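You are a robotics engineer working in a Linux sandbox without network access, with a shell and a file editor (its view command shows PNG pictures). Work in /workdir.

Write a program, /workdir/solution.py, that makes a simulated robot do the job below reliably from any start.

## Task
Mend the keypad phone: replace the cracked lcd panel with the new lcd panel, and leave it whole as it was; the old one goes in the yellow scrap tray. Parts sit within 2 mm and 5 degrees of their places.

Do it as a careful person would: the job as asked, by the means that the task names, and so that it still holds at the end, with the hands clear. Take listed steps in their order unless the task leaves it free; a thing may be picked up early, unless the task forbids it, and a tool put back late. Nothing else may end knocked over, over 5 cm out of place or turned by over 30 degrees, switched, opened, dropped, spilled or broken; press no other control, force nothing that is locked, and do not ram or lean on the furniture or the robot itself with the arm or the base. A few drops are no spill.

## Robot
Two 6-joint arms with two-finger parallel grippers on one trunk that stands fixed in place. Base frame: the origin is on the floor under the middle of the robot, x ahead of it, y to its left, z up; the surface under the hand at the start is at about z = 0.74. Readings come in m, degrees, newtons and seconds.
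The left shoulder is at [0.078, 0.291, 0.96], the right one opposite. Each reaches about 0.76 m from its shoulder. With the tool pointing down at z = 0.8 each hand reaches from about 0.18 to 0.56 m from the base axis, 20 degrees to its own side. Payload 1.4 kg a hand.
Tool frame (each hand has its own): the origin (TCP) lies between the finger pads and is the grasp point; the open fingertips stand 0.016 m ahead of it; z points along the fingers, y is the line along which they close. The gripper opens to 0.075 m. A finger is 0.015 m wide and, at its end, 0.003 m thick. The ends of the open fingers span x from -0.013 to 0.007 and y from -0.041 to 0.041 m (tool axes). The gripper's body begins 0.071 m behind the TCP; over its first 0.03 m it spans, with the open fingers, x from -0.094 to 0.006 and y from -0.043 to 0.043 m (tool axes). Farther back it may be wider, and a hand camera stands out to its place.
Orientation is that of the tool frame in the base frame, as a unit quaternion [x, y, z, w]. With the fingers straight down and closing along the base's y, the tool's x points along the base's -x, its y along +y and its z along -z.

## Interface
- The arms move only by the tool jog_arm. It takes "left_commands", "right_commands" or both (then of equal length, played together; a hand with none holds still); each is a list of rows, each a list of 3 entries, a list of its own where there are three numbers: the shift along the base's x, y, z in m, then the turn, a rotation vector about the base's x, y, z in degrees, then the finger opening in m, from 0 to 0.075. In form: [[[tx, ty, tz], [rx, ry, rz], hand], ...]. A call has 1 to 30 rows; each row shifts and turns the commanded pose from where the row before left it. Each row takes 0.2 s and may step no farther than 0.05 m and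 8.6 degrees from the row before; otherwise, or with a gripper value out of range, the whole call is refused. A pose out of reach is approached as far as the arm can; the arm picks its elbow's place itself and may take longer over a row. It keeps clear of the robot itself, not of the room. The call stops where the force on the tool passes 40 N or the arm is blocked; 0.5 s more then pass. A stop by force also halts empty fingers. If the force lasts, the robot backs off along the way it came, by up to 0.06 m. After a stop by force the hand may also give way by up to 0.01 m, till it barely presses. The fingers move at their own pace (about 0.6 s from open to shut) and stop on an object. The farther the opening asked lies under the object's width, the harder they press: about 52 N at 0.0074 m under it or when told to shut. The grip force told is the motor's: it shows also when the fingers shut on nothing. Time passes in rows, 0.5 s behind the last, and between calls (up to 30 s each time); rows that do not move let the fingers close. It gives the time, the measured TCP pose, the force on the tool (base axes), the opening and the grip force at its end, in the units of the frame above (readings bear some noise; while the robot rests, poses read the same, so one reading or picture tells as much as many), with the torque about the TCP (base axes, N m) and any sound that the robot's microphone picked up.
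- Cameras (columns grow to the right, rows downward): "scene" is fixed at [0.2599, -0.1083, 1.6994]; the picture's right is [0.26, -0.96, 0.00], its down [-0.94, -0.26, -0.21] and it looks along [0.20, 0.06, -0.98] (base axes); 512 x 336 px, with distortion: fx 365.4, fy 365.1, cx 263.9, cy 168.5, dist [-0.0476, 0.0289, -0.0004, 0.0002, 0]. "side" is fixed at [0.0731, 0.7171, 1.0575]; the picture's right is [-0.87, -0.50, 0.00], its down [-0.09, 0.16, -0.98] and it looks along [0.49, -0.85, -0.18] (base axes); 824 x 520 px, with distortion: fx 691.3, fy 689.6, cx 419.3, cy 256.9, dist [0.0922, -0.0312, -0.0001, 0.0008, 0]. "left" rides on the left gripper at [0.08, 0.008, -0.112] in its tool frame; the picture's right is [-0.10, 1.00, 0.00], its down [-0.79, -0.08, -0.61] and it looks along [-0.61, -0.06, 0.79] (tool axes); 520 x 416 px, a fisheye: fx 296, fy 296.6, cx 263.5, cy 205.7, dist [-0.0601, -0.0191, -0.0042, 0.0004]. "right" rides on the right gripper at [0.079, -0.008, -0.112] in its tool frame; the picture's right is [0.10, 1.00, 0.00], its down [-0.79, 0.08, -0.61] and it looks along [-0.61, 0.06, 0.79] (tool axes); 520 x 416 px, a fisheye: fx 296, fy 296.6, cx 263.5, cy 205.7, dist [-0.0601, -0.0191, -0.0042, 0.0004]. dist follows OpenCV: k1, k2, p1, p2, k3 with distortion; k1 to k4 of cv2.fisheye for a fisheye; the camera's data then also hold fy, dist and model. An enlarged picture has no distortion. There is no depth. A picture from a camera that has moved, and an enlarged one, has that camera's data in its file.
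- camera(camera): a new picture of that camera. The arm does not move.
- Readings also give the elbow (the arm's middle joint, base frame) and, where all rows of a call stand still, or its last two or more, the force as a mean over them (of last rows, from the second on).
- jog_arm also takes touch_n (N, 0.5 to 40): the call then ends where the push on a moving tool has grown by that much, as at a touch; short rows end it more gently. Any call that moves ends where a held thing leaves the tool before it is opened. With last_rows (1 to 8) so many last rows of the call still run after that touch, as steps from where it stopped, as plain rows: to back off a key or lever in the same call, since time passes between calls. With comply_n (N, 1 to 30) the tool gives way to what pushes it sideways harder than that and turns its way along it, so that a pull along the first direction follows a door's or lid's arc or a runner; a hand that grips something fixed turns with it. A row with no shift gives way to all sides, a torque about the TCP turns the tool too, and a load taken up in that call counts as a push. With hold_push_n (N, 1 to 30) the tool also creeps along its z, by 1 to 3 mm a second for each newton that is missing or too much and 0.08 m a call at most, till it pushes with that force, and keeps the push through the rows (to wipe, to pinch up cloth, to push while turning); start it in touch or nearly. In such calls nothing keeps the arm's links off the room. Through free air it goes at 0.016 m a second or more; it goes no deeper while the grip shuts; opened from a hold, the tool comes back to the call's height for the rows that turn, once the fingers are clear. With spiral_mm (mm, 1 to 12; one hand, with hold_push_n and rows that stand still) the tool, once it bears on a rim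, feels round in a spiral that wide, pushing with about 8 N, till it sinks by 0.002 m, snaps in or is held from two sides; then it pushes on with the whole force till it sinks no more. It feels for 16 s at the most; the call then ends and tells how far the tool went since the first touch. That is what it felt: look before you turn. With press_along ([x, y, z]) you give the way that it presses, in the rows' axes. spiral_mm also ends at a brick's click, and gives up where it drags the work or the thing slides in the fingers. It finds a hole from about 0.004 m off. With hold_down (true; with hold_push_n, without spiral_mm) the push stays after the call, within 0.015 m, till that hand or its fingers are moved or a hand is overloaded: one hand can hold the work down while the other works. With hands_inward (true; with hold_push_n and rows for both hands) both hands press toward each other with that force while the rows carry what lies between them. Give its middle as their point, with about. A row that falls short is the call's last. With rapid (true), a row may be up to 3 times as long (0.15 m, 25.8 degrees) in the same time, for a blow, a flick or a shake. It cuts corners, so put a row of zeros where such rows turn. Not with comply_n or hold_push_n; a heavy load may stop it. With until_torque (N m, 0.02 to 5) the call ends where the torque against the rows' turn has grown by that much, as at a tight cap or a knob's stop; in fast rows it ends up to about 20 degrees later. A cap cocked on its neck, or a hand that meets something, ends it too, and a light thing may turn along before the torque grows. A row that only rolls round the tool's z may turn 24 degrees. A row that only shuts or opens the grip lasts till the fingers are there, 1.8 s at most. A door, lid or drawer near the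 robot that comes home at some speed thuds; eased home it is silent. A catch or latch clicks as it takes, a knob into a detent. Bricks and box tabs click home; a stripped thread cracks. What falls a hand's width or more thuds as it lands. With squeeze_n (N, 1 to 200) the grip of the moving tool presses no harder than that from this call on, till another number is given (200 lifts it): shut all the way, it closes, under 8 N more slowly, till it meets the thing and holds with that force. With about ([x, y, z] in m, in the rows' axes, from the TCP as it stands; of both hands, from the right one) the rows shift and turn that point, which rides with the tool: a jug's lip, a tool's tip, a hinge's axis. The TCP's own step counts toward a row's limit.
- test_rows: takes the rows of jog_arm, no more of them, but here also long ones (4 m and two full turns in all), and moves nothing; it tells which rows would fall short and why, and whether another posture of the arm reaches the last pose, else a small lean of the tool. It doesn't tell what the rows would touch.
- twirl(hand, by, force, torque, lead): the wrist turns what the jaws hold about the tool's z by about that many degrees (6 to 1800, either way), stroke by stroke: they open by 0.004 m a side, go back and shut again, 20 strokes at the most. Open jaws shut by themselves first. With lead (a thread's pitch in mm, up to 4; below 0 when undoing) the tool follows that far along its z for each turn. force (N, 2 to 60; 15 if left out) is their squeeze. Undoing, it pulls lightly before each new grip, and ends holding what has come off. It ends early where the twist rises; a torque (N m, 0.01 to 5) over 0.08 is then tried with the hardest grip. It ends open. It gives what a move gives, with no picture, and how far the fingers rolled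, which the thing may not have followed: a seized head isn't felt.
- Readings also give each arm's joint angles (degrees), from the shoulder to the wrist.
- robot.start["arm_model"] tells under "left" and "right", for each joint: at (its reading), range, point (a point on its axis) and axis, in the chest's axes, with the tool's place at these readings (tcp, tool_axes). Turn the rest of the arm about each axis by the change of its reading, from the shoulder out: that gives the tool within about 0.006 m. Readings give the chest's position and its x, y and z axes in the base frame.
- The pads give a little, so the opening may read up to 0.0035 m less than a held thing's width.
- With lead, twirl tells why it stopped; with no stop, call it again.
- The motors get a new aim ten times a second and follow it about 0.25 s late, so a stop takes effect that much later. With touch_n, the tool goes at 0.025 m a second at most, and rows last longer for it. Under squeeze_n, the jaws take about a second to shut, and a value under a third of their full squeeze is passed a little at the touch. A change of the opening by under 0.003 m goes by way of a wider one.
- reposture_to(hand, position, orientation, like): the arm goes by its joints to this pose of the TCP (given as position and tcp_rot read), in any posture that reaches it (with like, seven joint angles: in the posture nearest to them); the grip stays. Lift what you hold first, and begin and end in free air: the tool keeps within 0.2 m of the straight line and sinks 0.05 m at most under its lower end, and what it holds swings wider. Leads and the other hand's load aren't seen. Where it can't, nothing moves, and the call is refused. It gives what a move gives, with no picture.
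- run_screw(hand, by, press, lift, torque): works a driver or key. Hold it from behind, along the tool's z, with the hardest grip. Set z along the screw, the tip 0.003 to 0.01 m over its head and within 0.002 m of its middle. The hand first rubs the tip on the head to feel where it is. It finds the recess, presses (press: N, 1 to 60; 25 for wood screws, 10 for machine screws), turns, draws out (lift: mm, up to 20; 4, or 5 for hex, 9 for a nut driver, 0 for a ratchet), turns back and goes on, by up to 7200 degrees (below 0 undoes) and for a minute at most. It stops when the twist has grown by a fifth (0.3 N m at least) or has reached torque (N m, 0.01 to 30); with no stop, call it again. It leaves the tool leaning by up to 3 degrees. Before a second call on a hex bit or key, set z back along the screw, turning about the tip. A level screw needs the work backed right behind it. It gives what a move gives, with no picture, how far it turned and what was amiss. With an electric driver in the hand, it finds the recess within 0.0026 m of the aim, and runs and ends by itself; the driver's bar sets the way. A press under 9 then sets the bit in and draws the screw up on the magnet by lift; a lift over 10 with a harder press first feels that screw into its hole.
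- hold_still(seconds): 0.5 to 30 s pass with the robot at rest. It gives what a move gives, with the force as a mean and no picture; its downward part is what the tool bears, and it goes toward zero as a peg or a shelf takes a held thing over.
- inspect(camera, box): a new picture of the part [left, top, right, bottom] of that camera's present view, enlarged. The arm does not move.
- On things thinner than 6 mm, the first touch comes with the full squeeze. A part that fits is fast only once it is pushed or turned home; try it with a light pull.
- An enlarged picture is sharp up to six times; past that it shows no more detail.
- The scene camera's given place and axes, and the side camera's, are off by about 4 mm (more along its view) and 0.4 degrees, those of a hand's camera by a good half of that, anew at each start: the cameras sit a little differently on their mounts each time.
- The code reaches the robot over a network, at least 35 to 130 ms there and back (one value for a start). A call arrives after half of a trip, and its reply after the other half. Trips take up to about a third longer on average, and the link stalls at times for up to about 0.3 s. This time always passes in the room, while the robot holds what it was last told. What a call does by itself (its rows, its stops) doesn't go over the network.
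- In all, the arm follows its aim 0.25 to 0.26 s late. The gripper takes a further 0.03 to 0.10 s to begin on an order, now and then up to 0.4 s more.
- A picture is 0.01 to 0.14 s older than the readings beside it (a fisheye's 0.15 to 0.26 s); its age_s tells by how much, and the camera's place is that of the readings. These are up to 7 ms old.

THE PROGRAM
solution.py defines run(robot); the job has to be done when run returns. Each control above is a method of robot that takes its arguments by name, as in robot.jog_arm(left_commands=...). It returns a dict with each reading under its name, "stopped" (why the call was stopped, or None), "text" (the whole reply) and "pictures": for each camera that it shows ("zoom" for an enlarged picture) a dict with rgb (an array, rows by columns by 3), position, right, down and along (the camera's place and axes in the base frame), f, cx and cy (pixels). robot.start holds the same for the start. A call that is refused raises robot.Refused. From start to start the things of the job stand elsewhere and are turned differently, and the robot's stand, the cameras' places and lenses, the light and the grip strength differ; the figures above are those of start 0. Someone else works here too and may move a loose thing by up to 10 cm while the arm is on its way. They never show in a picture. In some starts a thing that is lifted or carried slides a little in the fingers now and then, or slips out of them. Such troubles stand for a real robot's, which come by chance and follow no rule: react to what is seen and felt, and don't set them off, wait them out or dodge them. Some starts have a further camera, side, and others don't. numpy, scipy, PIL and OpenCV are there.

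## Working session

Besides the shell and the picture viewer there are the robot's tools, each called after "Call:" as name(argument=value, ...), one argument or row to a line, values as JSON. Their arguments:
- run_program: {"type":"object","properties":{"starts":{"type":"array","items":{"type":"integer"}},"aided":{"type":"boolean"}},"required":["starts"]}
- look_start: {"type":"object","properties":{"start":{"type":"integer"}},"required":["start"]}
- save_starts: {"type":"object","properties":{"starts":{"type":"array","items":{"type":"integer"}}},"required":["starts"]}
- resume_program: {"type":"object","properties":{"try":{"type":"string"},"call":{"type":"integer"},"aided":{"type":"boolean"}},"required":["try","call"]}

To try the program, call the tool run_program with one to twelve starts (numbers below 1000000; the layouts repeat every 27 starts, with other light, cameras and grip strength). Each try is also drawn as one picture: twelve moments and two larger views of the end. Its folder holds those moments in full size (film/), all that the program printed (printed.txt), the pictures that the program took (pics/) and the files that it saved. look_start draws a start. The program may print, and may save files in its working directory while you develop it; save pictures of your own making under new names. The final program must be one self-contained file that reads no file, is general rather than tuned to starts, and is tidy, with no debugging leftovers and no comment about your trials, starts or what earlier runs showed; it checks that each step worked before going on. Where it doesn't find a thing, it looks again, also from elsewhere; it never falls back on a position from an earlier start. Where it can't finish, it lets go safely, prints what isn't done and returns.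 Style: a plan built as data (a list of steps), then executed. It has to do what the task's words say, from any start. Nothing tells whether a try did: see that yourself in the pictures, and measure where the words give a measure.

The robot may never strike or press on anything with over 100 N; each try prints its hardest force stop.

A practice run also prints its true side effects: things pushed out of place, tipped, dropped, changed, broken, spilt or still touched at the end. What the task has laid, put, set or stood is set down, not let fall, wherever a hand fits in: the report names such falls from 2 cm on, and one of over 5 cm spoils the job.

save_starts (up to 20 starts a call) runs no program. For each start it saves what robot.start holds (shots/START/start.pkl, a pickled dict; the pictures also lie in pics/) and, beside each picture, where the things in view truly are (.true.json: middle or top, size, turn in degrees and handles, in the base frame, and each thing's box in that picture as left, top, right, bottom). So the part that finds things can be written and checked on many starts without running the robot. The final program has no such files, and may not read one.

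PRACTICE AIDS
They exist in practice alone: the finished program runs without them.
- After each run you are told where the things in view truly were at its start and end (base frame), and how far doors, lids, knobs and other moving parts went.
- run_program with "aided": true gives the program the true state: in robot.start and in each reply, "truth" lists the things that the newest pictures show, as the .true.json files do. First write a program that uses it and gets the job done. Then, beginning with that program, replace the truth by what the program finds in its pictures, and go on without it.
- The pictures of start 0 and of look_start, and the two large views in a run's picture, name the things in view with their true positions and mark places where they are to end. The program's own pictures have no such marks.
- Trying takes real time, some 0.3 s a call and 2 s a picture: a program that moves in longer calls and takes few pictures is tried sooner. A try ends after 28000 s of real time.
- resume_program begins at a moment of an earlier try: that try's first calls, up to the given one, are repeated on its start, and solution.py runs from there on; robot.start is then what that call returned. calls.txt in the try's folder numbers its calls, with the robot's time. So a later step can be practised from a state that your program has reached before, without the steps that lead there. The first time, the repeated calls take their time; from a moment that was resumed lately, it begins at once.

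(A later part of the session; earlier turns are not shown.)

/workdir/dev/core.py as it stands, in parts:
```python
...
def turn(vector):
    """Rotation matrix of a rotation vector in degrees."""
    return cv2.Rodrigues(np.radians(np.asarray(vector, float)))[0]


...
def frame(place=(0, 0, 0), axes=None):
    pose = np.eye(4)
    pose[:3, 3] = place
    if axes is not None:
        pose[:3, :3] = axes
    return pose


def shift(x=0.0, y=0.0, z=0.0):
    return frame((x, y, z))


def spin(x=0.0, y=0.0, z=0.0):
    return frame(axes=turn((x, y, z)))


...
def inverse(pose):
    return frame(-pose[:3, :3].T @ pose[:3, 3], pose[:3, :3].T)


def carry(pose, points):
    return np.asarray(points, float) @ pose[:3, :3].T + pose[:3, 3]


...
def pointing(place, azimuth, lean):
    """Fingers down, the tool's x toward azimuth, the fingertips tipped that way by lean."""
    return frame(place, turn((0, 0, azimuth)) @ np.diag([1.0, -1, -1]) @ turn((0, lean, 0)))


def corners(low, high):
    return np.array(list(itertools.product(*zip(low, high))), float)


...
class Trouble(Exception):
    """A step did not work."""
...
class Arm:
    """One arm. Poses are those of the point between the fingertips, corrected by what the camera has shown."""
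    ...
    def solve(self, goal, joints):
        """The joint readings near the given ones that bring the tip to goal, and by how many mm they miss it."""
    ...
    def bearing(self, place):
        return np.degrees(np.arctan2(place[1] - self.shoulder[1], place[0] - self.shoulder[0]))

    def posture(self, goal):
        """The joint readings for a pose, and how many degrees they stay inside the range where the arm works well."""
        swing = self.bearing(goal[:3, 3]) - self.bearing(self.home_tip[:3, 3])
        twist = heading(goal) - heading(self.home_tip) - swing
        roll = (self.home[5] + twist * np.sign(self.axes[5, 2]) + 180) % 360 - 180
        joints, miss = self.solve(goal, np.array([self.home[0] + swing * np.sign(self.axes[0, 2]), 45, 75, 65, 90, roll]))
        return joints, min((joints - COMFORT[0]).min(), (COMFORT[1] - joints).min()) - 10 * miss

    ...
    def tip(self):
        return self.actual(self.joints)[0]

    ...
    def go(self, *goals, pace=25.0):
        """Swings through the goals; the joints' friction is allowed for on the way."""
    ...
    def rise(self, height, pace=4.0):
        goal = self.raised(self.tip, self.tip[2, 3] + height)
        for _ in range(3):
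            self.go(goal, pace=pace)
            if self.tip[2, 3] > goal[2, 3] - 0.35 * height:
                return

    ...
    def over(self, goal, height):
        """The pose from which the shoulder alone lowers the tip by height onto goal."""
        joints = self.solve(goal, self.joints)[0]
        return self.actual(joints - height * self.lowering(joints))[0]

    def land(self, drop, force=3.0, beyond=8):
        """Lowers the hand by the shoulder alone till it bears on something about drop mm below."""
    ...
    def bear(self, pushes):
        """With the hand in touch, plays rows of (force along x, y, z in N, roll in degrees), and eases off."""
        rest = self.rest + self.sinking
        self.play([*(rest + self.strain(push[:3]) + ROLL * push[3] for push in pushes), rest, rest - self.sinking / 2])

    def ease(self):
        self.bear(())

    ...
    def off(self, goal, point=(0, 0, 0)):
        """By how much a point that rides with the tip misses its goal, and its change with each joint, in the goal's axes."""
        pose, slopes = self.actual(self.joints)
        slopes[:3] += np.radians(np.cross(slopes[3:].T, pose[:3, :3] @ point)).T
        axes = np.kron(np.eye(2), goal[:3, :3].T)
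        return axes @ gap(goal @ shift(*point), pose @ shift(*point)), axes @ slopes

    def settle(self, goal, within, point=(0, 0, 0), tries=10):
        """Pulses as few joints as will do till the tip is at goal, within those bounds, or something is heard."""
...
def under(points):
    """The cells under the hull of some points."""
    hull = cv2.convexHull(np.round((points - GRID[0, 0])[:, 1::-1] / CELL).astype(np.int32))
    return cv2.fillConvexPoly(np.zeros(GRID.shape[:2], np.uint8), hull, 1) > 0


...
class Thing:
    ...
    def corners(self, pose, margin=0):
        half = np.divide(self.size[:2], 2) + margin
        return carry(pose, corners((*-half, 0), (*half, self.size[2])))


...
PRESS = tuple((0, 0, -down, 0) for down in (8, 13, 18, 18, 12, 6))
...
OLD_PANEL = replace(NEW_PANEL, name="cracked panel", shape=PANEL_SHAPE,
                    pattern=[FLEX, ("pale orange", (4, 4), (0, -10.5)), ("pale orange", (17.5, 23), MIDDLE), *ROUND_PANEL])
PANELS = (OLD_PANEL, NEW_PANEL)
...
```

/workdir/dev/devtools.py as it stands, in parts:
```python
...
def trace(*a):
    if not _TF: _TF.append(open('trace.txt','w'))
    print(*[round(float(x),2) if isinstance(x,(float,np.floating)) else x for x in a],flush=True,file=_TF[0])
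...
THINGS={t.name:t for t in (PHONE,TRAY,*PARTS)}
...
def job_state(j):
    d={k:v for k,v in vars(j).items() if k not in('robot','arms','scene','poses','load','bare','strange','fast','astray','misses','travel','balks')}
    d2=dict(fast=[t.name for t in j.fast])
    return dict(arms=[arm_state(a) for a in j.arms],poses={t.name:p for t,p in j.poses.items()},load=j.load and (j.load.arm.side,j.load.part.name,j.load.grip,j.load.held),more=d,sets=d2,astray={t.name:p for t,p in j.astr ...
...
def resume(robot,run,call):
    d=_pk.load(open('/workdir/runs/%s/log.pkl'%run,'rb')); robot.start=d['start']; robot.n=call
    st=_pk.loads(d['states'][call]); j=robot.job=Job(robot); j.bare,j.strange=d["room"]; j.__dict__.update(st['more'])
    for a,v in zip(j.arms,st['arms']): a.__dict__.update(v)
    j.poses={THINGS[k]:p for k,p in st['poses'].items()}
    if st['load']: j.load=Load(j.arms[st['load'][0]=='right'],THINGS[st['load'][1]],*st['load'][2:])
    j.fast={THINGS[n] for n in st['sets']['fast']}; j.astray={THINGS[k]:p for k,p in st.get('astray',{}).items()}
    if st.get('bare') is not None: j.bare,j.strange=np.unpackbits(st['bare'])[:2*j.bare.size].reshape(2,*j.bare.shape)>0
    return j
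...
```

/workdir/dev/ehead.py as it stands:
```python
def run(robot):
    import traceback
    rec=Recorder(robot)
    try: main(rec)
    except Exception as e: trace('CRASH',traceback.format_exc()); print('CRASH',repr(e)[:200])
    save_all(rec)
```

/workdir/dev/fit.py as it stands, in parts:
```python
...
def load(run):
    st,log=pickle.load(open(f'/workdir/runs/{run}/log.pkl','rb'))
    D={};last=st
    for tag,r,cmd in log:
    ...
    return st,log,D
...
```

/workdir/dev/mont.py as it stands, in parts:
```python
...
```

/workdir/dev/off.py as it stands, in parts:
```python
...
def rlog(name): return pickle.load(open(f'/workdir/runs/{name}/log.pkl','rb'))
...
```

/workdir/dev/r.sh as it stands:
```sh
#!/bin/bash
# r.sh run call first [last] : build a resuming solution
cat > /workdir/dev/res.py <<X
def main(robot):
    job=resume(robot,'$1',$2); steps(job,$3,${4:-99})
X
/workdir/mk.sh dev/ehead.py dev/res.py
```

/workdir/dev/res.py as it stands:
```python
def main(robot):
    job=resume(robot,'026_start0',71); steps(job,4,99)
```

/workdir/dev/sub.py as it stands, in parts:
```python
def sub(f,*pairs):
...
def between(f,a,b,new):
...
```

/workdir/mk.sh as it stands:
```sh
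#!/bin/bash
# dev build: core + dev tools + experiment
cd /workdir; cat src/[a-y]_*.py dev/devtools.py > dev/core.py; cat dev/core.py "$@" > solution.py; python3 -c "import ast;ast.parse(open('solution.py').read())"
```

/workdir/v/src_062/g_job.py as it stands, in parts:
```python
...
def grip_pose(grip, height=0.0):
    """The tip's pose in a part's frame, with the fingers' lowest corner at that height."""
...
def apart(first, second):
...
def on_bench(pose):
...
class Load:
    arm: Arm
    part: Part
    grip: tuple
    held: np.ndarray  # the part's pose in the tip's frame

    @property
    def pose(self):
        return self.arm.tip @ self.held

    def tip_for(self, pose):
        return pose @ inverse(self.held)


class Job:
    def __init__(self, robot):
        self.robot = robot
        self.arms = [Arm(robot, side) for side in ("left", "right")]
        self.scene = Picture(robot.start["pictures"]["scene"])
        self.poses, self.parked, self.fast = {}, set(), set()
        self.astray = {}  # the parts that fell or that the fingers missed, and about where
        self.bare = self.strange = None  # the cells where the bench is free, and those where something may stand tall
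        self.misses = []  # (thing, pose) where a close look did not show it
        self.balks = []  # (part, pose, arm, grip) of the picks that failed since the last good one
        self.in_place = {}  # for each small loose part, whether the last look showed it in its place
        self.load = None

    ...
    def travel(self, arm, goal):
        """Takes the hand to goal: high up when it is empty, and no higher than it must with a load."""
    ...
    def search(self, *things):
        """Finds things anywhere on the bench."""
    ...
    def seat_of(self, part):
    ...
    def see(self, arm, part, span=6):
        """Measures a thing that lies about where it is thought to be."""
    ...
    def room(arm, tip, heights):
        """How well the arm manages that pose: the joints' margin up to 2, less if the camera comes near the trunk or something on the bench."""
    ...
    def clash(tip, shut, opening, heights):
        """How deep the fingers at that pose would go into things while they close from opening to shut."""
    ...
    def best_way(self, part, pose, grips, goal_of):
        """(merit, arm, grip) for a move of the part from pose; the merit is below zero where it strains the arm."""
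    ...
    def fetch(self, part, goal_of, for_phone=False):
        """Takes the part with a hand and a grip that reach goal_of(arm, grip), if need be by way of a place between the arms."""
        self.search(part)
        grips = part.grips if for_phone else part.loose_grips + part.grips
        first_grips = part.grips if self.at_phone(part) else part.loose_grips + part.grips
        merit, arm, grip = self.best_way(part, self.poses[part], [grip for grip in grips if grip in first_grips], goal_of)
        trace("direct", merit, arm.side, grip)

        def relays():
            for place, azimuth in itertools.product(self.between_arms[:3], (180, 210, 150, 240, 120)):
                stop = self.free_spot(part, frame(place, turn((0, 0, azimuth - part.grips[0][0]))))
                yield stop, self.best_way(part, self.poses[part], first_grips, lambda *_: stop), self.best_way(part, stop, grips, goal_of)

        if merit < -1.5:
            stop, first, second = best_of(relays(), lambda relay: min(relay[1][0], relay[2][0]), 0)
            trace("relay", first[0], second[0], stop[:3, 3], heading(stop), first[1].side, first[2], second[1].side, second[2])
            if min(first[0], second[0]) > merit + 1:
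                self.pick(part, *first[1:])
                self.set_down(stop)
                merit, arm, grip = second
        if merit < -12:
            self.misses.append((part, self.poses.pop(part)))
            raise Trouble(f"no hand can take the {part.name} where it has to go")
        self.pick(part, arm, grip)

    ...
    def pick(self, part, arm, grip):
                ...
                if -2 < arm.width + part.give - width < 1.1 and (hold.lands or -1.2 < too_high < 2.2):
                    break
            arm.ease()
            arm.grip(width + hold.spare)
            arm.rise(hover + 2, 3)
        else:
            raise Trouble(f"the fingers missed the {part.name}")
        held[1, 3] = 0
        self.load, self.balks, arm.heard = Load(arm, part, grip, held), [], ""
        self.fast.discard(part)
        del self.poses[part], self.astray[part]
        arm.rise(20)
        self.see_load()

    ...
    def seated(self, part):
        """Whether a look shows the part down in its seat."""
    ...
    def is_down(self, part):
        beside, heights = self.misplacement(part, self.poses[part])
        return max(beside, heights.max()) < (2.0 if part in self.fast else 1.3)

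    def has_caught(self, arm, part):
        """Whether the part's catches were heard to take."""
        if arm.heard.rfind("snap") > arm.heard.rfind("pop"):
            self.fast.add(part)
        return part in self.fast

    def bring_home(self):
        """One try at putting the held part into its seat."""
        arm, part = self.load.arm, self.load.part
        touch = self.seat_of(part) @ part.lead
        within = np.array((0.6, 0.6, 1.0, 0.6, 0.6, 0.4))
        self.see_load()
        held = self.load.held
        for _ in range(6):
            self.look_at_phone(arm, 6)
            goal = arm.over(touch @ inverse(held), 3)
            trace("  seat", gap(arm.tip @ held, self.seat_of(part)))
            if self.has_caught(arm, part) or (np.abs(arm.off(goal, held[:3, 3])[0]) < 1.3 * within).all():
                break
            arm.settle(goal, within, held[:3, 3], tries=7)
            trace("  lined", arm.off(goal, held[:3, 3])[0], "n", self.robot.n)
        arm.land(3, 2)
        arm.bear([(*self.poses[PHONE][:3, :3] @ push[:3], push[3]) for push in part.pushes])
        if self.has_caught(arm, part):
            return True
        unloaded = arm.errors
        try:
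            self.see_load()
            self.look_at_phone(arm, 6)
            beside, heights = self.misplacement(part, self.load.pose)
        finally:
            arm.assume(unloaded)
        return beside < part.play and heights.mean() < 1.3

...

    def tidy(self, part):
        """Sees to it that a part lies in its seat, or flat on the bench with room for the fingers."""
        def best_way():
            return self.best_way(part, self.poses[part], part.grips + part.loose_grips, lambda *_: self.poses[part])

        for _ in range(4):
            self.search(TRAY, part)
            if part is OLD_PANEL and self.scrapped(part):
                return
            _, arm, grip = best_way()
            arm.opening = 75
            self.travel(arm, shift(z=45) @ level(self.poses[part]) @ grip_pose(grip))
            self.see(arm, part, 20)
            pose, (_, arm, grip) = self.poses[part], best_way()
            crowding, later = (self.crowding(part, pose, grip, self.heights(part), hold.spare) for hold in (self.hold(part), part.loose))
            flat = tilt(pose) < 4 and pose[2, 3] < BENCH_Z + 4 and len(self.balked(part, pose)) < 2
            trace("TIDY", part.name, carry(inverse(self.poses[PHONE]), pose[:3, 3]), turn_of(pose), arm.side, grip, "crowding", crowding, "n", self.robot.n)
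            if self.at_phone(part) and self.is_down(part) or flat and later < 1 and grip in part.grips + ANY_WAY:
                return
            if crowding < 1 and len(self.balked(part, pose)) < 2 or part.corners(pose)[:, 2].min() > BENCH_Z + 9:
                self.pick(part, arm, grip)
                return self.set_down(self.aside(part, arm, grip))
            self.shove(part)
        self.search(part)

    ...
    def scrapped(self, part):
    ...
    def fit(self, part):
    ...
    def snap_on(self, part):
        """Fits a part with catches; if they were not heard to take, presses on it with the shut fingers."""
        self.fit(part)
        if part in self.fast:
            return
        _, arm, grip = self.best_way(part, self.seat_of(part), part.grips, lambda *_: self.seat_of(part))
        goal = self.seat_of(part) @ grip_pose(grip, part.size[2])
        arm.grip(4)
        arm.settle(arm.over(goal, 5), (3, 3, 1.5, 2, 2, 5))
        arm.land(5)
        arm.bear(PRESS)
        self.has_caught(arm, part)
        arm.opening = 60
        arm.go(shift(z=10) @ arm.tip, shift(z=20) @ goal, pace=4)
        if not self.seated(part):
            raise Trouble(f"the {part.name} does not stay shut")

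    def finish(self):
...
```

```bash
cd /workdir/dev && cat > reach3.py <<'E'
from off import *
class R: pass
r=R(); r.start=rlog('062_start60')['start']
a=Arm(r,'right'); print(a.shoulder, a.limits.T, a.mount[:3,3])
def tool(d,b,lean,roll,z=740):
    p=a.shoulder*(1,1,0)+turn((0,0,b))@(d,0,z)
    return pointing(p,b+180,lean)@spin(z=roll)
for roll in (0,45,90,-90,115):
  for lean in (0,-15,-25,-35,-42,-46,-50,-55,-60,-70):
    d=450
    def ok(d):
        g=tool(d,20,lean,roll); j,miss=a.solve(g,np.array([20*np.sign(a.axes[0,2])+a.home[0]-a.bearing(a.home_tip[:3,3]),60,40,40,90,-roll*1.0])); return miss<0.5,j
    while ok(d+2)[0]: d+=2
    g=tool(d,20,lean,roll)
    print(roll,lean,d,ok(d)[1],'cam z',carry(g,a.mount[:3,3])[2]-740)
E
python3 reach3.py
```

```text
[  60.14 -300.01  919.10] [[-148.00  -88.00    2.00  -88.00    2.00 -118.00]
 [ 173.00  118.00  175.00   88.00  178.00  118.00]] [  79.24   -8.90 -128.60]
0 0 490 [20.01 81.93 22.00 76.03 90.00 -0.00] cam z 128.59651335416288
0 -15 556 [20.01 80.08 25.17 59.75 90.00 -0.00] cam z 103.70509019552071
0 -25 602 [20.01 82.00 23.10 49.90 90.00  0.00] cam z 83.05847332566555
0 -35 646 [20.01 84.30 22.00 38.66 90.00  0.00] cam z 59.888166773425496
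0 -42 674 [20.01 86.00 22.00 29.97 90.00  0.00] cam z 42.54190227093875
0 -46 688 [20.01 86.39 23.51 24.10 90.00  0.00] cam z 32.32798495937675
0 -50 702 [20.01 87.77 23.26 18.98 90.00  0.00] cam z 21.956568954690283
0 -55 718 [20.01 89.81 22.58 12.61 90.00  0.00] cam z 8.847846583246906
0 -60 732 [20.01 91.97 22.00  6.03 90.00  0.00] cam z -4.328213243170808
0 -70 752 [20.01 95.52 23.33 -8.84 90.00  0.00] cam z -30.481484871819703
45 0 502 [16.67 81.93 22.00 76.03 90.00 41.66] cam z 128.59651335416288
45 -15 568 [16.78 80.70 24.68 59.66 89.16 41.88] cam z 108.08403253085919
45 -25 614 [16.86 83.16 22.00 49.83 88.67 42.15] cam z 90.20872379232048
45 -35 656 [16.92 85.12 22.00 37.87 88.23 42.48] cam z 69.59246862916905
45 -42 682 [16.95 86.53 22.86 28.66 87.95 42.73] cam z 53.86287881999783
45 -46 696 [16.97 87.64 23.06 23.35 87.81 42.89] cam z 44.498447546274406
45 -50 708 [16.98 87.80 25.46 16.79 87.68 43.05] cam z 34.91722430907396
45 -55 724 [17.00 91.27 22.00 11.76 87.54 43.28] cam z 22.70702593535077
45 -60 736 [17.01 92.83 22.81  4.40 87.40 43.50] cam z 10.324013383382521
45 -70 754 [17.01 97.53 22.00 -9.51 87.18 43.98] cam z -14.58288746476012
90 0 532 [15.28 81.94 22.00 76.05 90.00 85.28] cam z 128.59651335416288
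90 -15 598 [15.44 82.00 23.85 59.20 88.82 85.59] cam z 121.91209724472981
90 -25 640 [15.54 83.04 25.21 46.82 88.11 85.95] cam z 112.78817759680794
90 -35 680 [15.64 87.08 22.03 35.98 87.49 86.42] cam z 100.23724624617876
90 -42 704 [15.69 89.27 22.00 26.80 87.11 86.79] cam z 89.6128806140955
90 -46 716 [15.71 90.65 22.00 21.41 86.91 87.02] cam z 82.93100302690186
90 -50 726 [15.72 91.44 23.43 15.21 86.71 87.24] cam z 75.8450939291564
90 -55 738 [15.74 94.13 22.00  8.95 86.50 87.55] cam z 66.47230400613864
90 -60 746 [15.73 95.17 24.25  0.66 86.29 87.86] cam z 56.59361971255953
90 -70 756 [ 15.71 100.00  23.82 -13.77  85.96  88.53] cam z 35.62257699874999
-90 0 532 [ 24.74  81.94  22.00  76.04  90.00 274.73] cam z 128.59651335416288
-90 -15 598 [ 24.58  82.05  23.75  59.25  91.18 274.42] cam z 126.51728959429624
-90 -25 640 [ 24.48  83.08  25.12  46.87  91.89 274.05] cam z 120.30786528047281
-90 -35 680 [ 24.38  87.09  22.00  35.99  92.51 273.59] cam z 110.44294735881954
-90 -42 704 [ 24.33  89.26  22.00  26.79  92.88 273.21] cam z 101.51878633306592
-90 -46 716 [ 24.31  90.65  22.00  21.41  93.09 272.99] cam z 95.73028579972106
-90 -50 726 [ 24.30  91.51  23.28  15.29  93.29 272.76] cam z 89.47539693673457
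-90 -55 738 [ 24.28  94.12  22.00   8.95  93.49 272.45] cam z 81.04755570756231
-90 -60 746 [ 24.29  95.20  24.16   0.71  93.70 272.14] cam z 72.00289364160335
-90 -70 756 [ 24.31 100.02  23.77 -13.73  94.04 271.48] cam z 52.34261885839419
115 0 550 [  15.72   80.91   24.09   75.00   90.00 -249.29] cam z 128.59651335416288
115 -15 616 [  15.87   81.88   25.19   57.97   88.93 -248.99] cam z 130.79556543942124
115 -25 658 [  15.97   84.70   23.61   46.75   88.29 -248.66] cam z 127.29374029673272
115 -35 694 [  16.04   86.70   25.26   33.11   87.72 -248.25] cam z 119.92415926886872
115 -42 716 [  16.08   89.34   24.71   24.02   87.37 -247.92] cam z 112.57950757668618
115 -46 728 [  16.11   92.15   22.00   19.90   87.20 -247.71] cam z 107.62096444358542
115 -50 736 [  16.11   92.45   24.65   12.97   87.01 -247.51] cam z 102.13810278973688
115 -55 746 [  16.12   95.25   23.23    6.59   86.81 -247.23] cam z 94.58812959839861
115 -60 752 [  16.11   96.57   25.14   -1.65   86.62 -246.95] cam z 86.31828362694228
115 -70 758 [  16.08  102.43   22.96  -15.35   86.31 -246.34] cam z 67.87572709530195
```

```bash
cd /workdir && cat dev/sub.py && python3 - <<'E'
import sys; sys.path.insert(0,'dev')
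from sub import sub
sub('src/g_job.py',
("self.poses, self.parked, self.fast = {}, set(), set()","self.poses, self.parked = {}, set()"),
('''        self.load, self.balks, arm.heard = Load(arm, part, grip, held), [], ""
        self.fast.discard(part)
''','''        self.load, self.balks = Load(arm, part, grip, held), []
        for each in self.arms:
            each.heard = ""
'''),
("(2.0 if part in self.fast else 1.3)","(2.0 if self.has_caught else 1.3)"),
('''    def has_caught(self, arm, part):
        """Whether the part's catches were heard to take."""
        if arm.heard.rfind("snap") > arm.heard.rfind("pop"):
            self.fast.add(part)
        return part in self.fast
''','''    @property
    def has_caught(self):
        """Whether, since the last pick, catches were heard to take more often than to let go."""
        return sum(arm.heard.count("snap") - arm.heard.count("pop") for arm in self.arms) > 0
'''),
("if self.has_caught(arm, part) or (np.abs","if self.has_caught or (np.abs"),
('''        if self.has_caught(arm, part):
            return True''','''        if self.has_caught:
            return True'''),
('''        """Fits a part with catches; if they were not heard to take, presses on it with the shut fingers."""
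        self.fit(part)
        if part in self.fast:
            return
        _, arm, grip = self.best_way(part, self.seat_of(part), part.grips, lambda *_: self.seat_of(part))
        goal = self.seat_of(part) @ grip_pose(grip, part.size[2])
        arm.grip(4)
        arm.settle(arm.over(goal, 5), (3, 3, 1.5, 2, 2, 5))
        arm.land(5)
        arm.bear(PRESS)
        self.has_caught(arm, part)
        arm.opening = 60
        arm.go(shift(z=10) @ arm.tip, shift(z=20) @ goal, pace=4)
        if not self.seated(part):
            raise Trouble(f"the {part.name} does not stay shut")
''','''        """Fits a part with catches; as long as they are not heard to hold, presses on it with the shut fingers."""
        self.fit(part)
        _, arm, grip = self.best_way(part, self.seat_of(part), part.grips, lambda *_: self.seat_of(part))
        for along in (6, -30, 30):
            if self.has_caught:
                return
            goal = self.seat_of(part) @ grip_pose((*grip, along), part.size[2])
            arm.opening = 4
            arm.go(shift(z=15) @ goal, pace=8)
            arm.settle(arm.over(goal, 5), (3, 3, 1.5, 2, 2, 5))
            arm.land(5)
            arm.bear(PRESS)
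            arm.opening = 60
            arm.rise(25)
            if not self.seated(part):
                raise Trouble(f"the {part.name} does not stay shut")
'''),
('''        """Takes the part with a hand and a grip that reach goal_of(arm, grip), if need be by way of a place between the arms."""
        self.search(part)
''','''        """Takes the part with a hand and a grip that reach goal_of(arm, grip), if need be by way of a place between the arms."""
        self.search(part)
        self.draw_nearer(part)
'''),
('''            if part is OLD_PANEL and self.scrapped(part):
                return
''','''            if part is OLD_PANEL and self.scrapped(part):
                return
            self.draw_nearer(part)
'''),
('''    def tidy(self, part):''','''    def draw_nearer(self, part):
        """If a part lies too far off to be gripped well, slides it toward a shoulder under the shut fingertips."""
        pose, heights, plans = on_bench(self.poses[part]), self.heights(part), []
        arm = min(self.arms, key=lambda each: apart(pose, frame(each.shoulder)))
        if apart(pose, frame(arm.shoulder)) < 600 or max(arm.posture(pose @ grip_pose(grip, 20))[1] for grip in part.loose_grips) > -2:
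            return
        toward = arm.bearing(pose[:3, 3]) + 180
        for veer, lean, roll in itertools.product((0, -20, 20, -40, 40), (-30, -36, -42, -48), (0, 60, -60)):
            way = turn((0, 0, toward + veer))[:, 0]
            start = pointing(pose[:3, 3] + 6 * way + (0, 0, part.size[2] + 3), toward, lean) @ spin(z=roll)
            swept = under(np.r_[part.corners(pose, 4), part.corners(shift(*80 * way) @ pose, 16)])
            merit = min(self.room(arm, shift(*far * way) @ start, heights) for far in (0, 40, 80))
            plans.append((merit - 3 * np.minimum(heights, 16)[swept].mean() - abs(veer) / 100, inverse(shift(*pose[:3, 3])) @ start, way))
        merit, start, way = max(plans, key=lambda plan: plan[0])
        trace("DRAW", part.name, merit, arm.side, start[:3, :3].ravel(), way, "n", self.robot.n)
        arm.opening = 60
        self.travel(arm, shift(z=30) @ shift(*pose[:3, 3]) @ start)
        self.see(arm, part, 25)
        start, arm.opening = shift(*on_bench(self.poses.pop(part))[:3, 3]) @ start, 2
        arm.go(shift(z=20) @ start, pace=10)
        arm.settle(arm.over(start, 12), (3, 3, 3, 3, 3, 6))
        trace("  lined", arm.off(arm.over(start, 12))[0])
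        arm.land(12, 2, beyond=12)
        arm.go(shift(z=-12) @ arm.tip, shift(*way * 80 - (0, 0, 12)) @ arm.tip, pace=4)
        trace("  drawn", arm.tip[:3, 3], arm.reply[arm.side + "_contact_force"])
        arm.rise(25)
        self.search(part)

    def tidy(self, part):'''),
)
sub('dev/devtools.py',("d2=dict(fast=[t.name for t in j.fast])","d2={}"),("j.fast={THINGS[n] for n in st['sets']['fast']}; ",""))
E
grep -n "fast" src/*.py dev/e20.py; dev/r.sh 062_start52 256 7
```

```text
def sub(f,*pairs):
    f='/workdir/src/'+f; s=open(f).read()
    for a,b in pairs:
        assert s.count(a)==1,(f,s.count(a),a)
        s=s.replace(a,b)
    open(f,'w').write(s)
def between(f,a,b,new):
    f='/workdir/src/'+f; s=open(f).read(); i=s.index(a); j=s.index(b,i+1) if b else len(s); open(f,'w').write(s[:i]+new+s[j:])
src/g_job.py:70:        self.poses, self.parked, self.fast = {}, set(), set()
src/g_job.py:442:        self.fast.discard(part)
src/g_job.py:486:        return max(beside, heights.max()) < (2.0 if part in self.fast else 1.3)
src/g_job.py:491:            self.fast.add(part)
src/g_job.py:492:        return part in self.fast
src/g_job.py:684:        if part in self.fast:Traceback (most recent call last):
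  File "<stdin>", line 3, in <module>
  File "/workdir/dev/sub.py", line 2, in sub
    f='/workdir/src/'+f; s=open(f).read()
                           ~~~~^^^
FileNotFoundError: [Errno 2] No such file or directory: '/workdir/src/src/g_job.py'
```

```bash
cd /workdir && python3 - <<'E'
import sys; sys.path.insert(0,'dev')
from sub import sub
sub('g_job.py',
("self.poses, self.parked, self.fast = {}, set(), set()","self.poses, self.parked = {}, set()"),
('''        self.load, self.balks, arm.heard = Load(arm, part, grip, held), [], ""
        self.fast.discard(part)
''','''        self.load, self.balks = Load(arm, part, grip, held), []
        for each in self.arms:
            each.heard = ""
'''),
("(2.0 if part in self.fast else 1.3)","(2.0 if self.has_caught else 1.3)"),
('''    def has_caught(self, arm, part):
        """Whether the part's catches were heard to take."""
        if arm.heard.rfind("snap") > arm.heard.rfind("pop"):
            self.fast.add(part)
        return part in self.fast
''','''    @property
    def has_caught(self):
        """Whether, since the last pick, catches were heard to take more often than to let go."""
        return sum(arm.heard.count("snap") - arm.heard.count("pop") for arm in self.arms) > 0
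'''),
("if self.has_caught(arm, part) or (np.abs","if self.has_caught or (np.abs"),
('''        if self.has_caught(arm, part):
            return True''','''        if self.has_caught:
            return True'''),
('''        """Fits a part with catches; if they were not heard to take, presses on it with the shut fingers."""
        self.fit(part)
        if part in self.fast:
            return
        _, arm, grip = self.best_way(part, self.seat_of(part), part.grips, lambda *_: self.seat_of(part))
        goal = self.seat_of(part) @ grip_pose(grip, part.size[2])
        arm.grip(4)
        arm.settle(arm.over(goal, 5), (3, 3, 1.5, 2, 2, 5))
        arm.land(5)
        arm.bear(PRESS)
        self.has_caught(arm, part)
        arm.opening = 60
        arm.go(shift(z=10) @ arm.tip, shift(z=20) @ goal, pace=4)
        if not self.seated(part):
            raise Trouble(f"the {part.name} does not stay shut")
''','''        """Fits a part with catches; as long as they are not heard to hold, presses on it with the shut fingers."""
        self.fit(part)
        _, arm, grip = self.best_way(part, self.seat_of(part), part.grips, lambda *_: self.seat_of(part))
        for along in (6, -30, 30):
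            if self.has_caught:
                return
            goal = self.seat_of(part) @ grip_pose((*grip, along), part.size[2])
            arm.opening = 4
            arm.go(shift(z=15) @ goal, pace=8)
            arm.settle(arm.over(goal, 5), (3, 3, 1.5, 2, 2, 5))
            arm.land(5)
            arm.bear(PRESS)
            arm.opening = 60
            arm.rise(25)
            if not self.seated(part):
                raise Trouble(f"the {part.name} does not stay shut")
'''),
('''        """Takes the part with a hand and a grip that reach goal_of(arm, grip), if need be by way of a place between the arms."""
        self.search(part)
''','''        """Takes the part with a hand and a grip that reach goal_of(arm, grip), if need be by way of a place between the arms."""
        self.search(part)
        self.draw_nearer(part)
'''),
('''            if part is OLD_PANEL and self.scrapped(part):
                return
''','''            if part is OLD_PANEL and self.scrapped(part):
                return
            self.draw_nearer(part)
'''),
('''    def tidy(self, part):''','''    def draw_nearer(self, part):
        """If a part lies too far off to be gripped well, slides it toward a shoulder under the shut fingertips."""
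        pose, heights, plans = on_bench(self.poses[part]), self.heights(part), []
        arm = min(self.arms, key=lambda each: apart(pose, frame(each.shoulder)))
        if apart(pose, frame(arm.shoulder)) < 600 or max(arm.posture(pose @ grip_pose(grip, 20))[1] for grip in part.loose_grips) > -2:
            return
        toward = arm.bearing(pose[:3, 3]) + 180
        for veer, lean, roll in itertools.product((0, -20, 20, -40, 40), (-30, -36, -42, -48), (0, 60, -60)):
            way = turn((0, 0, toward + veer))[:, 0]
            start = pointing(pose[:3, 3] + 6 * way + (0, 0, part.size[2] + 3), toward, lean) @ spin(z=roll)
            swept = under(np.r_[part.corners(pose, 4), part.corners(shift(*80 * way) @ pose, 16)])
            merit = min(self.room(arm, shift(*far * way) @ start, heights) for far in (0, 40, 80))
            plans.append((merit - 3 * np.minimum(heights, 16)[swept].mean() - abs(veer) / 100, inverse(shift(*pose[:3, 3])) @ start, way))
        merit, start, way = max(plans, key=lambda plan: plan[0])
        trace("DRAW", part.name, merit, arm.side, start[:3, :3].ravel(), way, "n", self.robot.n)
        arm.opening = 60
        self.travel(arm, shift(z=30) @ shift(*pose[:3, 3]) @ start)
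        self.see(arm, part, 25)
        start, arm.opening = shift(*on_bench(self.poses.pop(part))[:3, 3]) @ start, 2
        arm.go(shift(z=20) @ start, pace=10)
        arm.settle(arm.over(start, 12), (3, 3, 3, 3, 3, 6))
        trace("  lined", arm.off(arm.over(start, 12))[0])
        arm.land(12, 2, beyond=12)
        arm.go(shift(z=-12) @ arm.tip, shift(*way * 80 - (0, 0, 12)) @ arm.tip, pace=4)
        trace("  drawn", arm.tip[:3, 3], arm.reply[arm.side + "_contact_force"])
        arm.rise(25)
        self.search(part)

    def tidy(self, part):'''),
)
sub('../dev/devtools.py',("d2=dict(fast=[t.name for t in j.fast])","d2={}"),("j.fast={THINGS[n] for n in st['sets']['fast']}; ",""))
E
grep -n "fast" src/*.py dev/e20.py; dev/r.sh 062_start52 256 7; python3 - <<'E'
import pickle
d=pickle.load(open('/workdir/runs/062_start52/log.pkl','rb'))
st=pickle.loads(d['states'][256]); print([a['heard'] for a in st['arms']], list(st['poses']), st['load'])
E
```

```text
['snappop', ''] ['phone', 'cover', 'scrap tray', 'cracked panel', 'new panel', 'board', 'rear housing'] None
```

Call:
resume_program(
  try="062_start52",
  call=256,
)

```text
start 52: the program ran to its end; ended at 438 s after 46 calls; force stops 0; side effects: none; picture: runs/063_start52/film.png
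truly, at the start (base frame, m): new lcd panel middle [0.437, -0.108, 0.742], turned -123.0 degrees; front housing middle [0.53, 0.042, 0.768], turned -90.0 degrees; rear housing middle [0.53, 0.042, 0.772], turned -90.0 degrees; red back cover middle [0.53, 0.042, 0.777], turned -90.0 degrees; scrap tray top [0.583, -0.141, 0.744], turned -76.0 degrees; purple cell middle [0.455, -0.283, 0.772], turned 98.0 degrees; purple cell middle [0.505, -0.283, 0.772], turned -90.0 degrees; purple cell middle [0.455, -0.333, 0.772], turned 145.0 degrees; yellow scrap tray middle [0.583, -0.141, 0.752], turned -76.0 degrees; purple cell middle [0.505, -0.333, 0.772], turned -43.0 degrees; purple cell middle [0.455, -0.383, 0.772], turned -168.0 degrees; purple cell middle [0.505, -0.383, 0.772], turned 4.0 degrees; purple cell middle [0.455, -0.433, 0.772], turned -121.0 degrees; purple cell middle [0.505, -0.433, 0.772], turned 51.0 degrees; blue control board middle [0.59, -0.358, 0.755], turned -92.0 degrees
truly, at the end (base frame, m): new lcd panel middle [0.53, 0.018, 0.767], turned -90.0 degrees; front housing middle [0.53, 0.042, 0.768], turned -90.0 degrees; rear housing middle [0.53, 0.042, 0.772], turned -90.0 degrees; red back cover middle [0.53, 0.042, 0.777], turned -90.0 degrees; cracked lcd panel middle [0.578, -0.142, 0.746], turned -163.0 degrees; scrap tray top [0.583, -0.141, 0.744], turned -76.0 degrees; purple cell middle [0.455, -0.433, 0.772], turned -121.0 degrees; purple cell middle [0.455, -0.383, 0.772], turned -168.0 degrees; purple cell middle [0.455, -0.333, 0.772], turned 145.0 degrees; purple cell middle [0.505, -0.433, 0.772], turned 51.0 degrees; purple cell middle [0.455, -0.283, 0.772], turned 98.0 degrees; purple cell middle [0.505, -0.383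, 0.772], turned 4.0 degrees; purple cell middle [0.505, -0.333, 0.772], turned -43.0 degrees; power bank base middle [0.515, -0.553, 0.794], turned -90.0 degrees; purple cell middle [0.505, -0.283, 0.772], turned -90.0 degrees
```

```bash
cd /workdir; ls runs | tail -3; cut -c1-220 runs/063_start52/trace.txt; cat runs/063_start52/printed.txt
```

```text
062_start62
062_start63
063_start52
===== snap the rear housing on n 256
  sync left 0.92 156 [-0.32  0.13  1.24  0.74  0.08 -0.05]
  see rear housing 0.89 168 moved [0.30 0.47 0.51 0.20 1.06 0.11] at [522.37  37.74 767.51] tilt 1.07 seat [0.30 0.47 0.51 0.20 1.06 0.11]
  home? [ 0.41  0.42  0.76  0.19  0.42  1.15  0.40  0.52 -0.12  0.19  0.52  0.27]
   land 5 5 z 778.33 ahead [-0.02  2.98  0.28 -0.22  0.02  0.00] lag 2.03 push 1.1 F [-4.4, 1.5, 3.5]
  [call 262] None snap
  sync left 0.96 165 [ 0.23 -0.22  0.21  0.01 -0.03  0.09]
  see rear housing 0.92 173 moved [-0.18 -0.39 -1.27  0.05 -0.23 -0.04] at [522.19  37.34 766.25] tilt 0.87 seat [ 0.12  0.08 -0.75  0.25  0.83  0.07]
  home? [ 0.19  0.05 -0.65  0.05  0.05 -0.16  0.19  0.11 -1.35  0.04  0.11 -0.85]
===== snap the cover on n 264
direct 1.95 left (270, 5)
PICK cover left (270, 5) n 264
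  see cover 0.84 98 moved [ 1.06  1.43 -0.04 -0.11 -0.12  0.34] at [297.57 165.38 738.37] tilt 0.63 seat 
  see cover 0.85 99 moved [-0.31 -0.60 -0.45 -0.12  0.03 -0.07] at [297.26 164.78 737.92] tilt 0.57 seat 
   land 6.55 6.55 z 738.9 ahead [-0.09  2.10  0.07 -0.13 -0.08 -0.02] lag 1.2 push 0.92 F [-0.7, 1.2, 6.0]
  see cover 0.88 102 moved [-0.25 -0.12 -0.27  0.19 -0.16 -0.08] at [297.01 164.65 737.65] tilt 0.61 seat 
  landed [0.63 0.66 0.83 0.83 0.71 0.01] turned [ 0.19 -0.16 -0.08] n 273
  grip 47.6 n 275 [-3.94 -0.64 -0.36 -0.56 -0.31 -0.21]
  load cover 0.89 89 w 47.6 moved [-0.01  0.50  0.29  0.02  0.91 -0.16] held [ 0.01  0.20  0.97 -4.31 -0.08  0.10]
FIT cover n 277
  load cover 0.92 92 w 47.6 moved [ 0.03  0.01 -0.04 -0.02  0.08 -0.04] held [-0.01  0.19  1.01 -4.29 -0.16  0.14]
  sync left 0.95 77 [ 0.09 -0.21  0.16 -0.02 -0.01 -0.10]
  seat [ 0.77 -0.22 22.06 -0.26  0.02 -0.03]
  lined [ 0.58 -0.02 -0.71  0.43  0.13  0.08] n 286
  sync left 0.94 97 [-0.73 -0.15 -0.63 -0.06  0.07  0.05]
  seat [ 0.22 -0.04  4.18 -0.06  0.20  0.10]
  lined [ 0.30 -0.27 -1.35  0.32  0.22  0.08] n 294
  sync left 0.95 81 [ 0.89  0.27  0.19  0.09 -0.01 -0.05]
  seat [1.62 0.04 4.38 0.17 0.01 0.01]
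  [call 296] None snap
   land 3 3 z 773.71 ahead [-0.03  2.17  0.31 -0.09  0.12 -0.10] lag 1.9 push 0.73 F [-4.5, 1.7, 1.6]
   land 3 7 z 773.45 ahead [-0.02  2.54  0.40 -0.11  0.12 -0.09] lag 1.9 push 0.73 F [-6.0, 3.6, 3.7]
  sync left 0.96 153 [-0.54 -0.38 -0.06  0.06  0.02  0.03]
  see cover 0.84 97 moved [ 0.17 -0.07 -0.53  0.25  0.17  0.08] at [522.24  37.20 773.47] tilt 0.3 seat [ 0.17 -0.07 -0.53  0.25  0.17  0.08]
  home? [ 0.25 -0.10 -0.71  0.08 -0.10 -0.22  0.25 -0.03 -0.85  0.08 -0.03 -0.36]
===== draw the hands clear n 301
===== end n 302
```

```bash
cd /workdir && dev/r.sh 062_start60 152 5 6; python3 - <<'E'
import pickle
d=pickle.load(open('/workdir/runs/062_start60/log.pkl','rb'))
st=pickle.loads(d['states'][152]); print(list(st['poses']), st['load'], st['astray'])
E
```

```text
['phone', 'cover', 'rear housing', 'board', 'scrap tray', 'cracked panel', 'new panel'] None {}
```

Call:
resume_program(
  try="062_start60",
  call=152,
)

```text
start 60: the program ran to its end; ended at 507 s after 125 calls; force stops 0; side effects: none; picture: runs/064_start60/film.png
truly, at the start (base frame, m): new lcd panel middle [0.605, -0.087, 0.742], turned -107.0 degrees; front housing middle [0.53, 0.142, 0.768], turned -90.0 degrees; rear housing middle [0.53, 0.142, 0.772], turned -90.0 degrees; red back cover middle [0.53, 0.142, 0.777], turned -90.0 degrees; scrap tray top [0.641, 0.025, 0.744], turned -21.0 degrees; purple cell middle [0.455, -0.183, 0.772], turned 98.0 degrees; purple cell middle [0.455, -0.233, 0.772], turned 145.0 degrees; purple cell middle [0.505, -0.183, 0.772], turned -90.0 degrees; purple cell middle [0.505, -0.233, 0.772], turned -43.0 degrees; purple cell middle [0.455, -0.283, 0.772], turned -168.0 degrees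; purple cell middle [0.505, -0.283, 0.772], turned 4.0 degrees; purple cell middle [0.455, -0.333, 0.772], turned -121.0 degrees; purple cell middle [0.505, -0.333, 0.772], turned 51.0 degrees; blue control board middle [0.59, -0.258, 0.755], turned -92.0 degrees; yellow scrap tray middle [0.641, 0.025, 0.752], turned -21.0 degrees; grey top plate middle [0.68, -0.258, 0.752], turned -88.0 degrees
truly, at the end (base frame, m): new lcd panel middle [0.669, -0.085, 0.742], turned -112.0 degrees; green main board middle [0.45, 0.168, 0.741], turned -90.0 degrees; tiny loudspeaker middle [0.45, 0.129, 0.743], turned -90.0 degrees; white flat battery middle [0.378, 0.213, 0.749], turned -90.0 degrees; front housing middle [0.53, 0.142, 0.768], turned -90.0 degrees; rear housing middle [0.378, 0.194, 0.745], turned -90.0 degrees; red back cover middle [0.306, 0.217, 0.743], turned -90.0 degrees; cracked lcd panel middle [0.636, 0.028, 0.746], turned 154.0 degrees; scrap tray top [0.641, 0.025, 0.744], turned -21.0 degrees; yellow scrap tray middle [0.641, 0.025, 0.752], turned -21.0 degrees; purple cell middle [0.505, -0.183, 0.772], turned -90.0 degrees; grey top plate middle [0.68, -0.258, 0.752], turned -88.0 degrees; blue control board middle [0.59, -0.258, 0.755], turned -92.0 degrees; purple cell middle [0.505, -0.233, 0.772], turned -43.0 degrees; purple cell middle [0.455, -0.183, 0.772], turned 98.0 degrees; purple cell middle [0.455, -0.233, 0.772], turned 145.0 degrees
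fit the new panel: the new panel lies badly for that grip
fit the new panel: the new panel lies badly for that grip
fit the new panel: the new panel lies badly for that grip
fit the new panel: the new panel lies badly for that grip
fit the new panel: the new panel lies badly for that grip
fit the new panel: the new panel lies badly for that grip
fit the new panel: the new panel lies badly for that grip
not done: fit the new panel
```

```bash
cd /workdir && cut -c1-220 runs/064_start60/trace.txt | head -60
```

```text
===== fit the new panel n 152
DRAW new panel 2.0 right [-0.66  0.51  0.56  0.69  0.70  0.19 -0.29  0.51 -0.81] [-0.95 -0.32  0.00] n 152
  see new panel 1.0 102 moved [-5.09 -1.40 -5.79 -0.24  1.04  0.04] at [690.27 -88.97 734.21] tilt 1.07 seat 
  lined [ 2.36 -0.88  0.47  0.05 -0.12 -0.03]
   land 12 12 z 743.42 ahead [ 0.08  2.53 -0.47  0.32  0.10 -0.00] lag 1.8 push 0.92 F [-6.1, -1.5, 3.2]
  drawn [ 618.44 -116.64  741.18] [1.0, -0.5, 0.6]
search new panel 0.93 [692.00 -88.00 740.00] -22.5
  outline 0.99 [690.87 -87.46 742.60] -22.49 0.22
direct -1294.66 right (270, 5)
relay -185.11 2.0 [350.00   0.00 740.00] -90.0 right (180, -42) left (270, 5)
PICK new panel right (180, -42) n 167
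  see new panel 1.0 110 moved [-2.09 -1.97 -1.40 -0.31  0.56 -0.06] at [689.85 -89.97 738.60] tilt 0.64 seat 
TROUBLE fit the new panel the new panel lies badly for that grip n 169
DRAW new panel 2.0 right [-0.66  0.51  0.56  0.69  0.70  0.19 -0.29  0.51 -0.81] [-0.95 -0.32  0.00] n 171
  see new panel 1.0 110 moved [-1.05  3.57 -0.19  0.21 -0.04  0.25] at [688.80 -86.40 738.42] tilt 0.53 seat 
  lined [-0.75  2.72 -1.31 -0.29 -0.18 -0.08]
   land 12 12 z 743.52 ahead [ 0.10  2.88 -0.17  0.14  0.00 -0.01] lag 1.89 push 0.91 F [-1.2, -0.5, 2.9]
  drawn [ 616.96 -112.22  741.24] [0.0, 0.8, -0.5]
search new panel 0.94 [688.00 -88.00 740.00] -22.5
  outline 0.99 [687.53 -87.79 742.46] -21.91 0.17
direct -1267.02 right (270, 5)
relay -153.59 2.0 [350.00   0.00 740.00] -90.0 right (180, -42) left (270, 5)
PICK new panel right (180, -42) n 185
  see new panel 1.0 110 moved [-0.95 -1.29  0.96 -0.27  0.36 -0.11] at [687.59 -89.59 740.96] tilt 0.45 seat 
TROUBLE fit the new panel the new panel lies badly for that grip n 187
DRAW new panel 2.0 right [-0.66  0.51  0.56  0.69  0.70  0.19 -0.29  0.51 -0.81] [-0.95 -0.32  0.00] n 189
  see new panel 1.0 110 moved [-2.18  2.52 -2.34  0.18  0.23  0.17] at [685.41 -87.07 738.62] tilt 0.6 seat 
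  lined [-0.97  0.09  2.25 -0.61 -0.35 -0.03]
   land 12 12 z 743.62 ahead [ 0.02  2.43 -0.09  0.12  0.05 -0.08] lag 1.86 push 0.91 F [-4.5, -1.8, 1.8]
  drawn [ 610.95 -111.49  741.39] [1.8, 0.6, -0.4]
search new panel 0.94 [686.00 -88.00 740.00] -22.5
  outline 1.0 [685.60 -87.84 742.37] -21.39 0.17
direct -1250.27 right (270, 5)
relay -133.66 2.0 [350.00   0.00 740.00] -90.0 right (180, -42) left (270, 5)
PICK new panel right (180, -42) n 202
  see new panel 1.0 110 moved [-1.83 -2.01 -1.03 -0.37  0.52 -0.22] at [684.73 -90.34 738.97] tilt 0.64 seat 
TROUBLE fit the new panel the new panel lies badly for that grip n 204
DRAW new panel 2.0 right [-0.66  0.51  0.56  0.69  0.70  0.19 -0.29  0.51 -0.81] [-0.95 -0.32  0.00] n 206
  see new panel 1.0 110 moved [-1.67  3.56 -0.85  0.26  0.12  0.30] at [683.06 -86.78 738.13] tilt 0.65 seat 
  lined [-0.32 -1.04  0.07 -0.16  0.12  0.21]
   land 12 12 z 743.88 ahead [-0.05  2.51 -0.23  0.18 -0.09  0.01] lag 1.76 push 0.91 F [-1.7, -0.1, 3.4]
  drawn [ 611.71 -109.39  741.45] [1.7, 0.7, 0.5]
search new panel 0.94 [684.00 -88.00 740.00] -22.5
  outline 0.99 [682.61 -88.07 743.06] -21.58 0.07
direct -1231.9 right (270, 5)
relay -116.47 2.0 [350.00   0.00 740.00] -90.0 right (180, -42) left (270, 5)
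PICK new panel right (180, -42) n 220
  see new panel 1.0 110 moved [-2.67 -2.09 -1.82 -0.41  0.71 -0.18] at [681.17 -90.79 738.18] tilt 0.82 seat 
TROUBLE fit the new panel the new panel lies badly for that grip n 222
DRAW new panel 2.0 right [-0.66  0.50  0.56  0.69  0.70  0.19 -0.29  0.51 -0.81] [-0.95 -0.32  0.00] n 224
  see new panel 1.0 110 moved [-0.28  2.83  0.42  0.27 -0.14  0.09] at [680.89 -87.96 738.60] tilt 0.59 seat 
  lined [-0.20 -0.61 -0.17  0.28 -0.41 -0.00]
   land 12 12 z 743.72 ahead [-0.05  2.54 -0.17  0.12 -0.02 -0.01] lag 1.8 push 0.9 F [-4.9, -1.8, 3.0]
  drawn [ 608.08 -111.05  741.46] [0.8, 0.1, -0.4]
search new panel 0.96 [680.00 -88.00 740.00] -22.5
  outline 1.0 [678.19 -88.54 743.16] -21.44 0.16
direct -1199.89 right (270, 5)
relay -83.79 2.0 [350.00   0.00 740.00] -90.0 right (180, -42) left (270, 5)
PICK new panel right (180, -42) n 240
  see new panel 1.0 110 moved [-2.04 -2.13 -1.45 -0.41  0.59 -0.25] at [677.42 -91.33 738.55] tilt 0.72 seat 
```

```bash
cd /workdir && python3 - <<'E'
import sys; sys.path.insert(0,'dev')
from sub import sub, between
between('g_job.py','    def draw_nearer(','    def tidy(','''    def draw_nearer(self, part):
        """If a panel lies too far off to be gripped squarely, pinches it as it lies and slides it toward a shoulder."""
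        pose, heights, plans = on_bench(self.poses[part]), self.heights(part), []
        arm = min(self.arms, key=lambda each: apart(pose, frame(each.shoulder)))
        if part not in PANELS or max(arm.posture(pose @ grip_pose(grip, 10))[1] for grip in part.loose_grips) > -2:
            return
        toward = arm.bearing(pose[:3, 3]) + 180
        for skew, veer, lean in itertools.product((0, -15, 15), (0, -20, 20, -40, 40), (-30, -36, -42, -47)):
            start = spin(z=toward + skew) @ shift(4) @ grip_pose((0, lean))
            place, way = frame(pose[:3, 3]) @ start, turn((0, 0, toward + veer))[:, 0] * 80
            swept = under(np.r_[part.corners(pose, 10), part.corners(shift(*way) @ pose, 16)])
            merit = min(self.room(arm, shift(*way * share) @ place, heights) for share in (0, 0.5, 1)) - self.clash(place, 35, 68, heights)
            plans.append((merit - 3 * np.minimum(heights, 16)[swept].mean() - (abs(veer) + abs(skew)) / 100, start, way))
        merit, start, way = max(plans, key=lambda plan: plan[0])
        trace("DRAW", part.name, merit, arm.side, start[:3, :3].ravel(), way, "n", self.robot.n)
        arm.opening = 64
        self.travel(arm, shift(z=30) @ frame(pose[:3, 3]) @ start)
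        self.see(arm, part, 25)
        start = frame(on_bench(self.poses.pop(part))[:3, 3]) @ start
        arm.go(shift(z=20) @ start, pace=10)
        arm.settle(arm.over(start, 12), (3, 3, 3, 1.5, 3, 6))
        trace("  lined", arm.off(arm.over(start, 12))[0])
        arm.land(12, 3, beyond=12)
        arm.grip(20, squeeze_n=10)
        trace("  pinched", arm.width)
        arm.go(shift(z=-3) @ arm.tip, shift(*way - (0, 0, 3)) @ arm.tip, pace=4)
        trace("  drawn", arm.tip[:3, 3], arm.width, arm.reply[arm.side + "_contact_force"])
        arm.land(0, 2, beyond=12)
        arm.ease()
        arm.grip(64)
        arm.rise(25)
        self.search(part)

''')
E
dev/r.sh 062_start60 152 5 6
```

```text
(no output)
```

Call:
resume_program(
  try="062_start60",
  call=152,
)

```text
start 60: the program ran to its end; ended at 420 s after 120 calls; force stops 0; side effects: none; picture: runs/065_start60/film.png
truly, at the start (base frame, m): new lcd panel middle [0.605, -0.087, 0.742], turned -107.0 degrees; front housing middle [0.53, 0.142, 0.768], turned -90.0 degrees; rear housing middle [0.53, 0.142, 0.772], turned -90.0 degrees; red back cover middle [0.53, 0.142, 0.777], turned -90.0 degrees; scrap tray top [0.641, 0.025, 0.744], turned -21.0 degrees; purple cell middle [0.455, -0.183, 0.772], turned 98.0 degrees; purple cell middle [0.455, -0.233, 0.772], turned 145.0 degrees; purple cell middle [0.505, -0.183, 0.772], turned -90.0 degrees; purple cell middle [0.505, -0.233, 0.772], turned -43.0 degrees; purple cell middle [0.455, -0.283, 0.772], turned -168.0 degrees; purple cell middle [0.505, -0.283, 0.772], turned 4.0 degrees; purple cell middle [0.455, -0.333, 0.772], turned -121.0 degrees; purple cell middle [0.505, -0.333, 0.772], turned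 51.0 degrees; blue control board middle [0.59, -0.258, 0.755], turned -92.0 degrees; yellow scrap tray middle [0.641, 0.025, 0.752], turned -21.0 degrees; grey top plate middle [0.68, -0.258, 0.752], turned -88.0 degrees
truly, at the end (base frame, m): new lcd panel middle [0.53, 0.118, 0.767], turned -90.0 degrees; green main board middle [0.45, 0.168, 0.741], turned -90.0 degrees; tiny loudspeaker middle [0.45, 0.129, 0.743], turned -90.0 degrees; camera module middle [0.45, 0.149, 0.744], turned -90.0 degrees; white flat battery middle [0.378, 0.213, 0.749], turned -90.0 degrees; front housing middle [0.53, 0.142, 0.768], turned -90.0 degrees; rear housing middle [0.378, 0.194, 0.745], turned -90.0 degrees; red back cover middle [0.306, 0.217, 0.743], turned -90.0 degrees; cracked lcd panel middle [0.636, 0.029, 0.746], turned 154.0 degrees; scrap tray top [0.641, 0.025, 0.744], turned -21.0 degrees; yellow scrap tray middle [0.641, 0.025, 0.752], turned -21.0 degrees; leaflet middle [0.837, 0.066, 0.873], turned -91.0 degrees; purple cell middle [0.505, -0.183, 0.772], turned -90.0 degrees; purple cell middle [0.455, -0.183, 0.772], turned 98.0 degrees; purple cell middle [0.455, -0.333, 0.772], turned -121.0 degrees; purple cell middle [0.505, -0.233, 0.772], turned -43.0 degrees
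fit the new panel: the new panel lies badly for that grip
```

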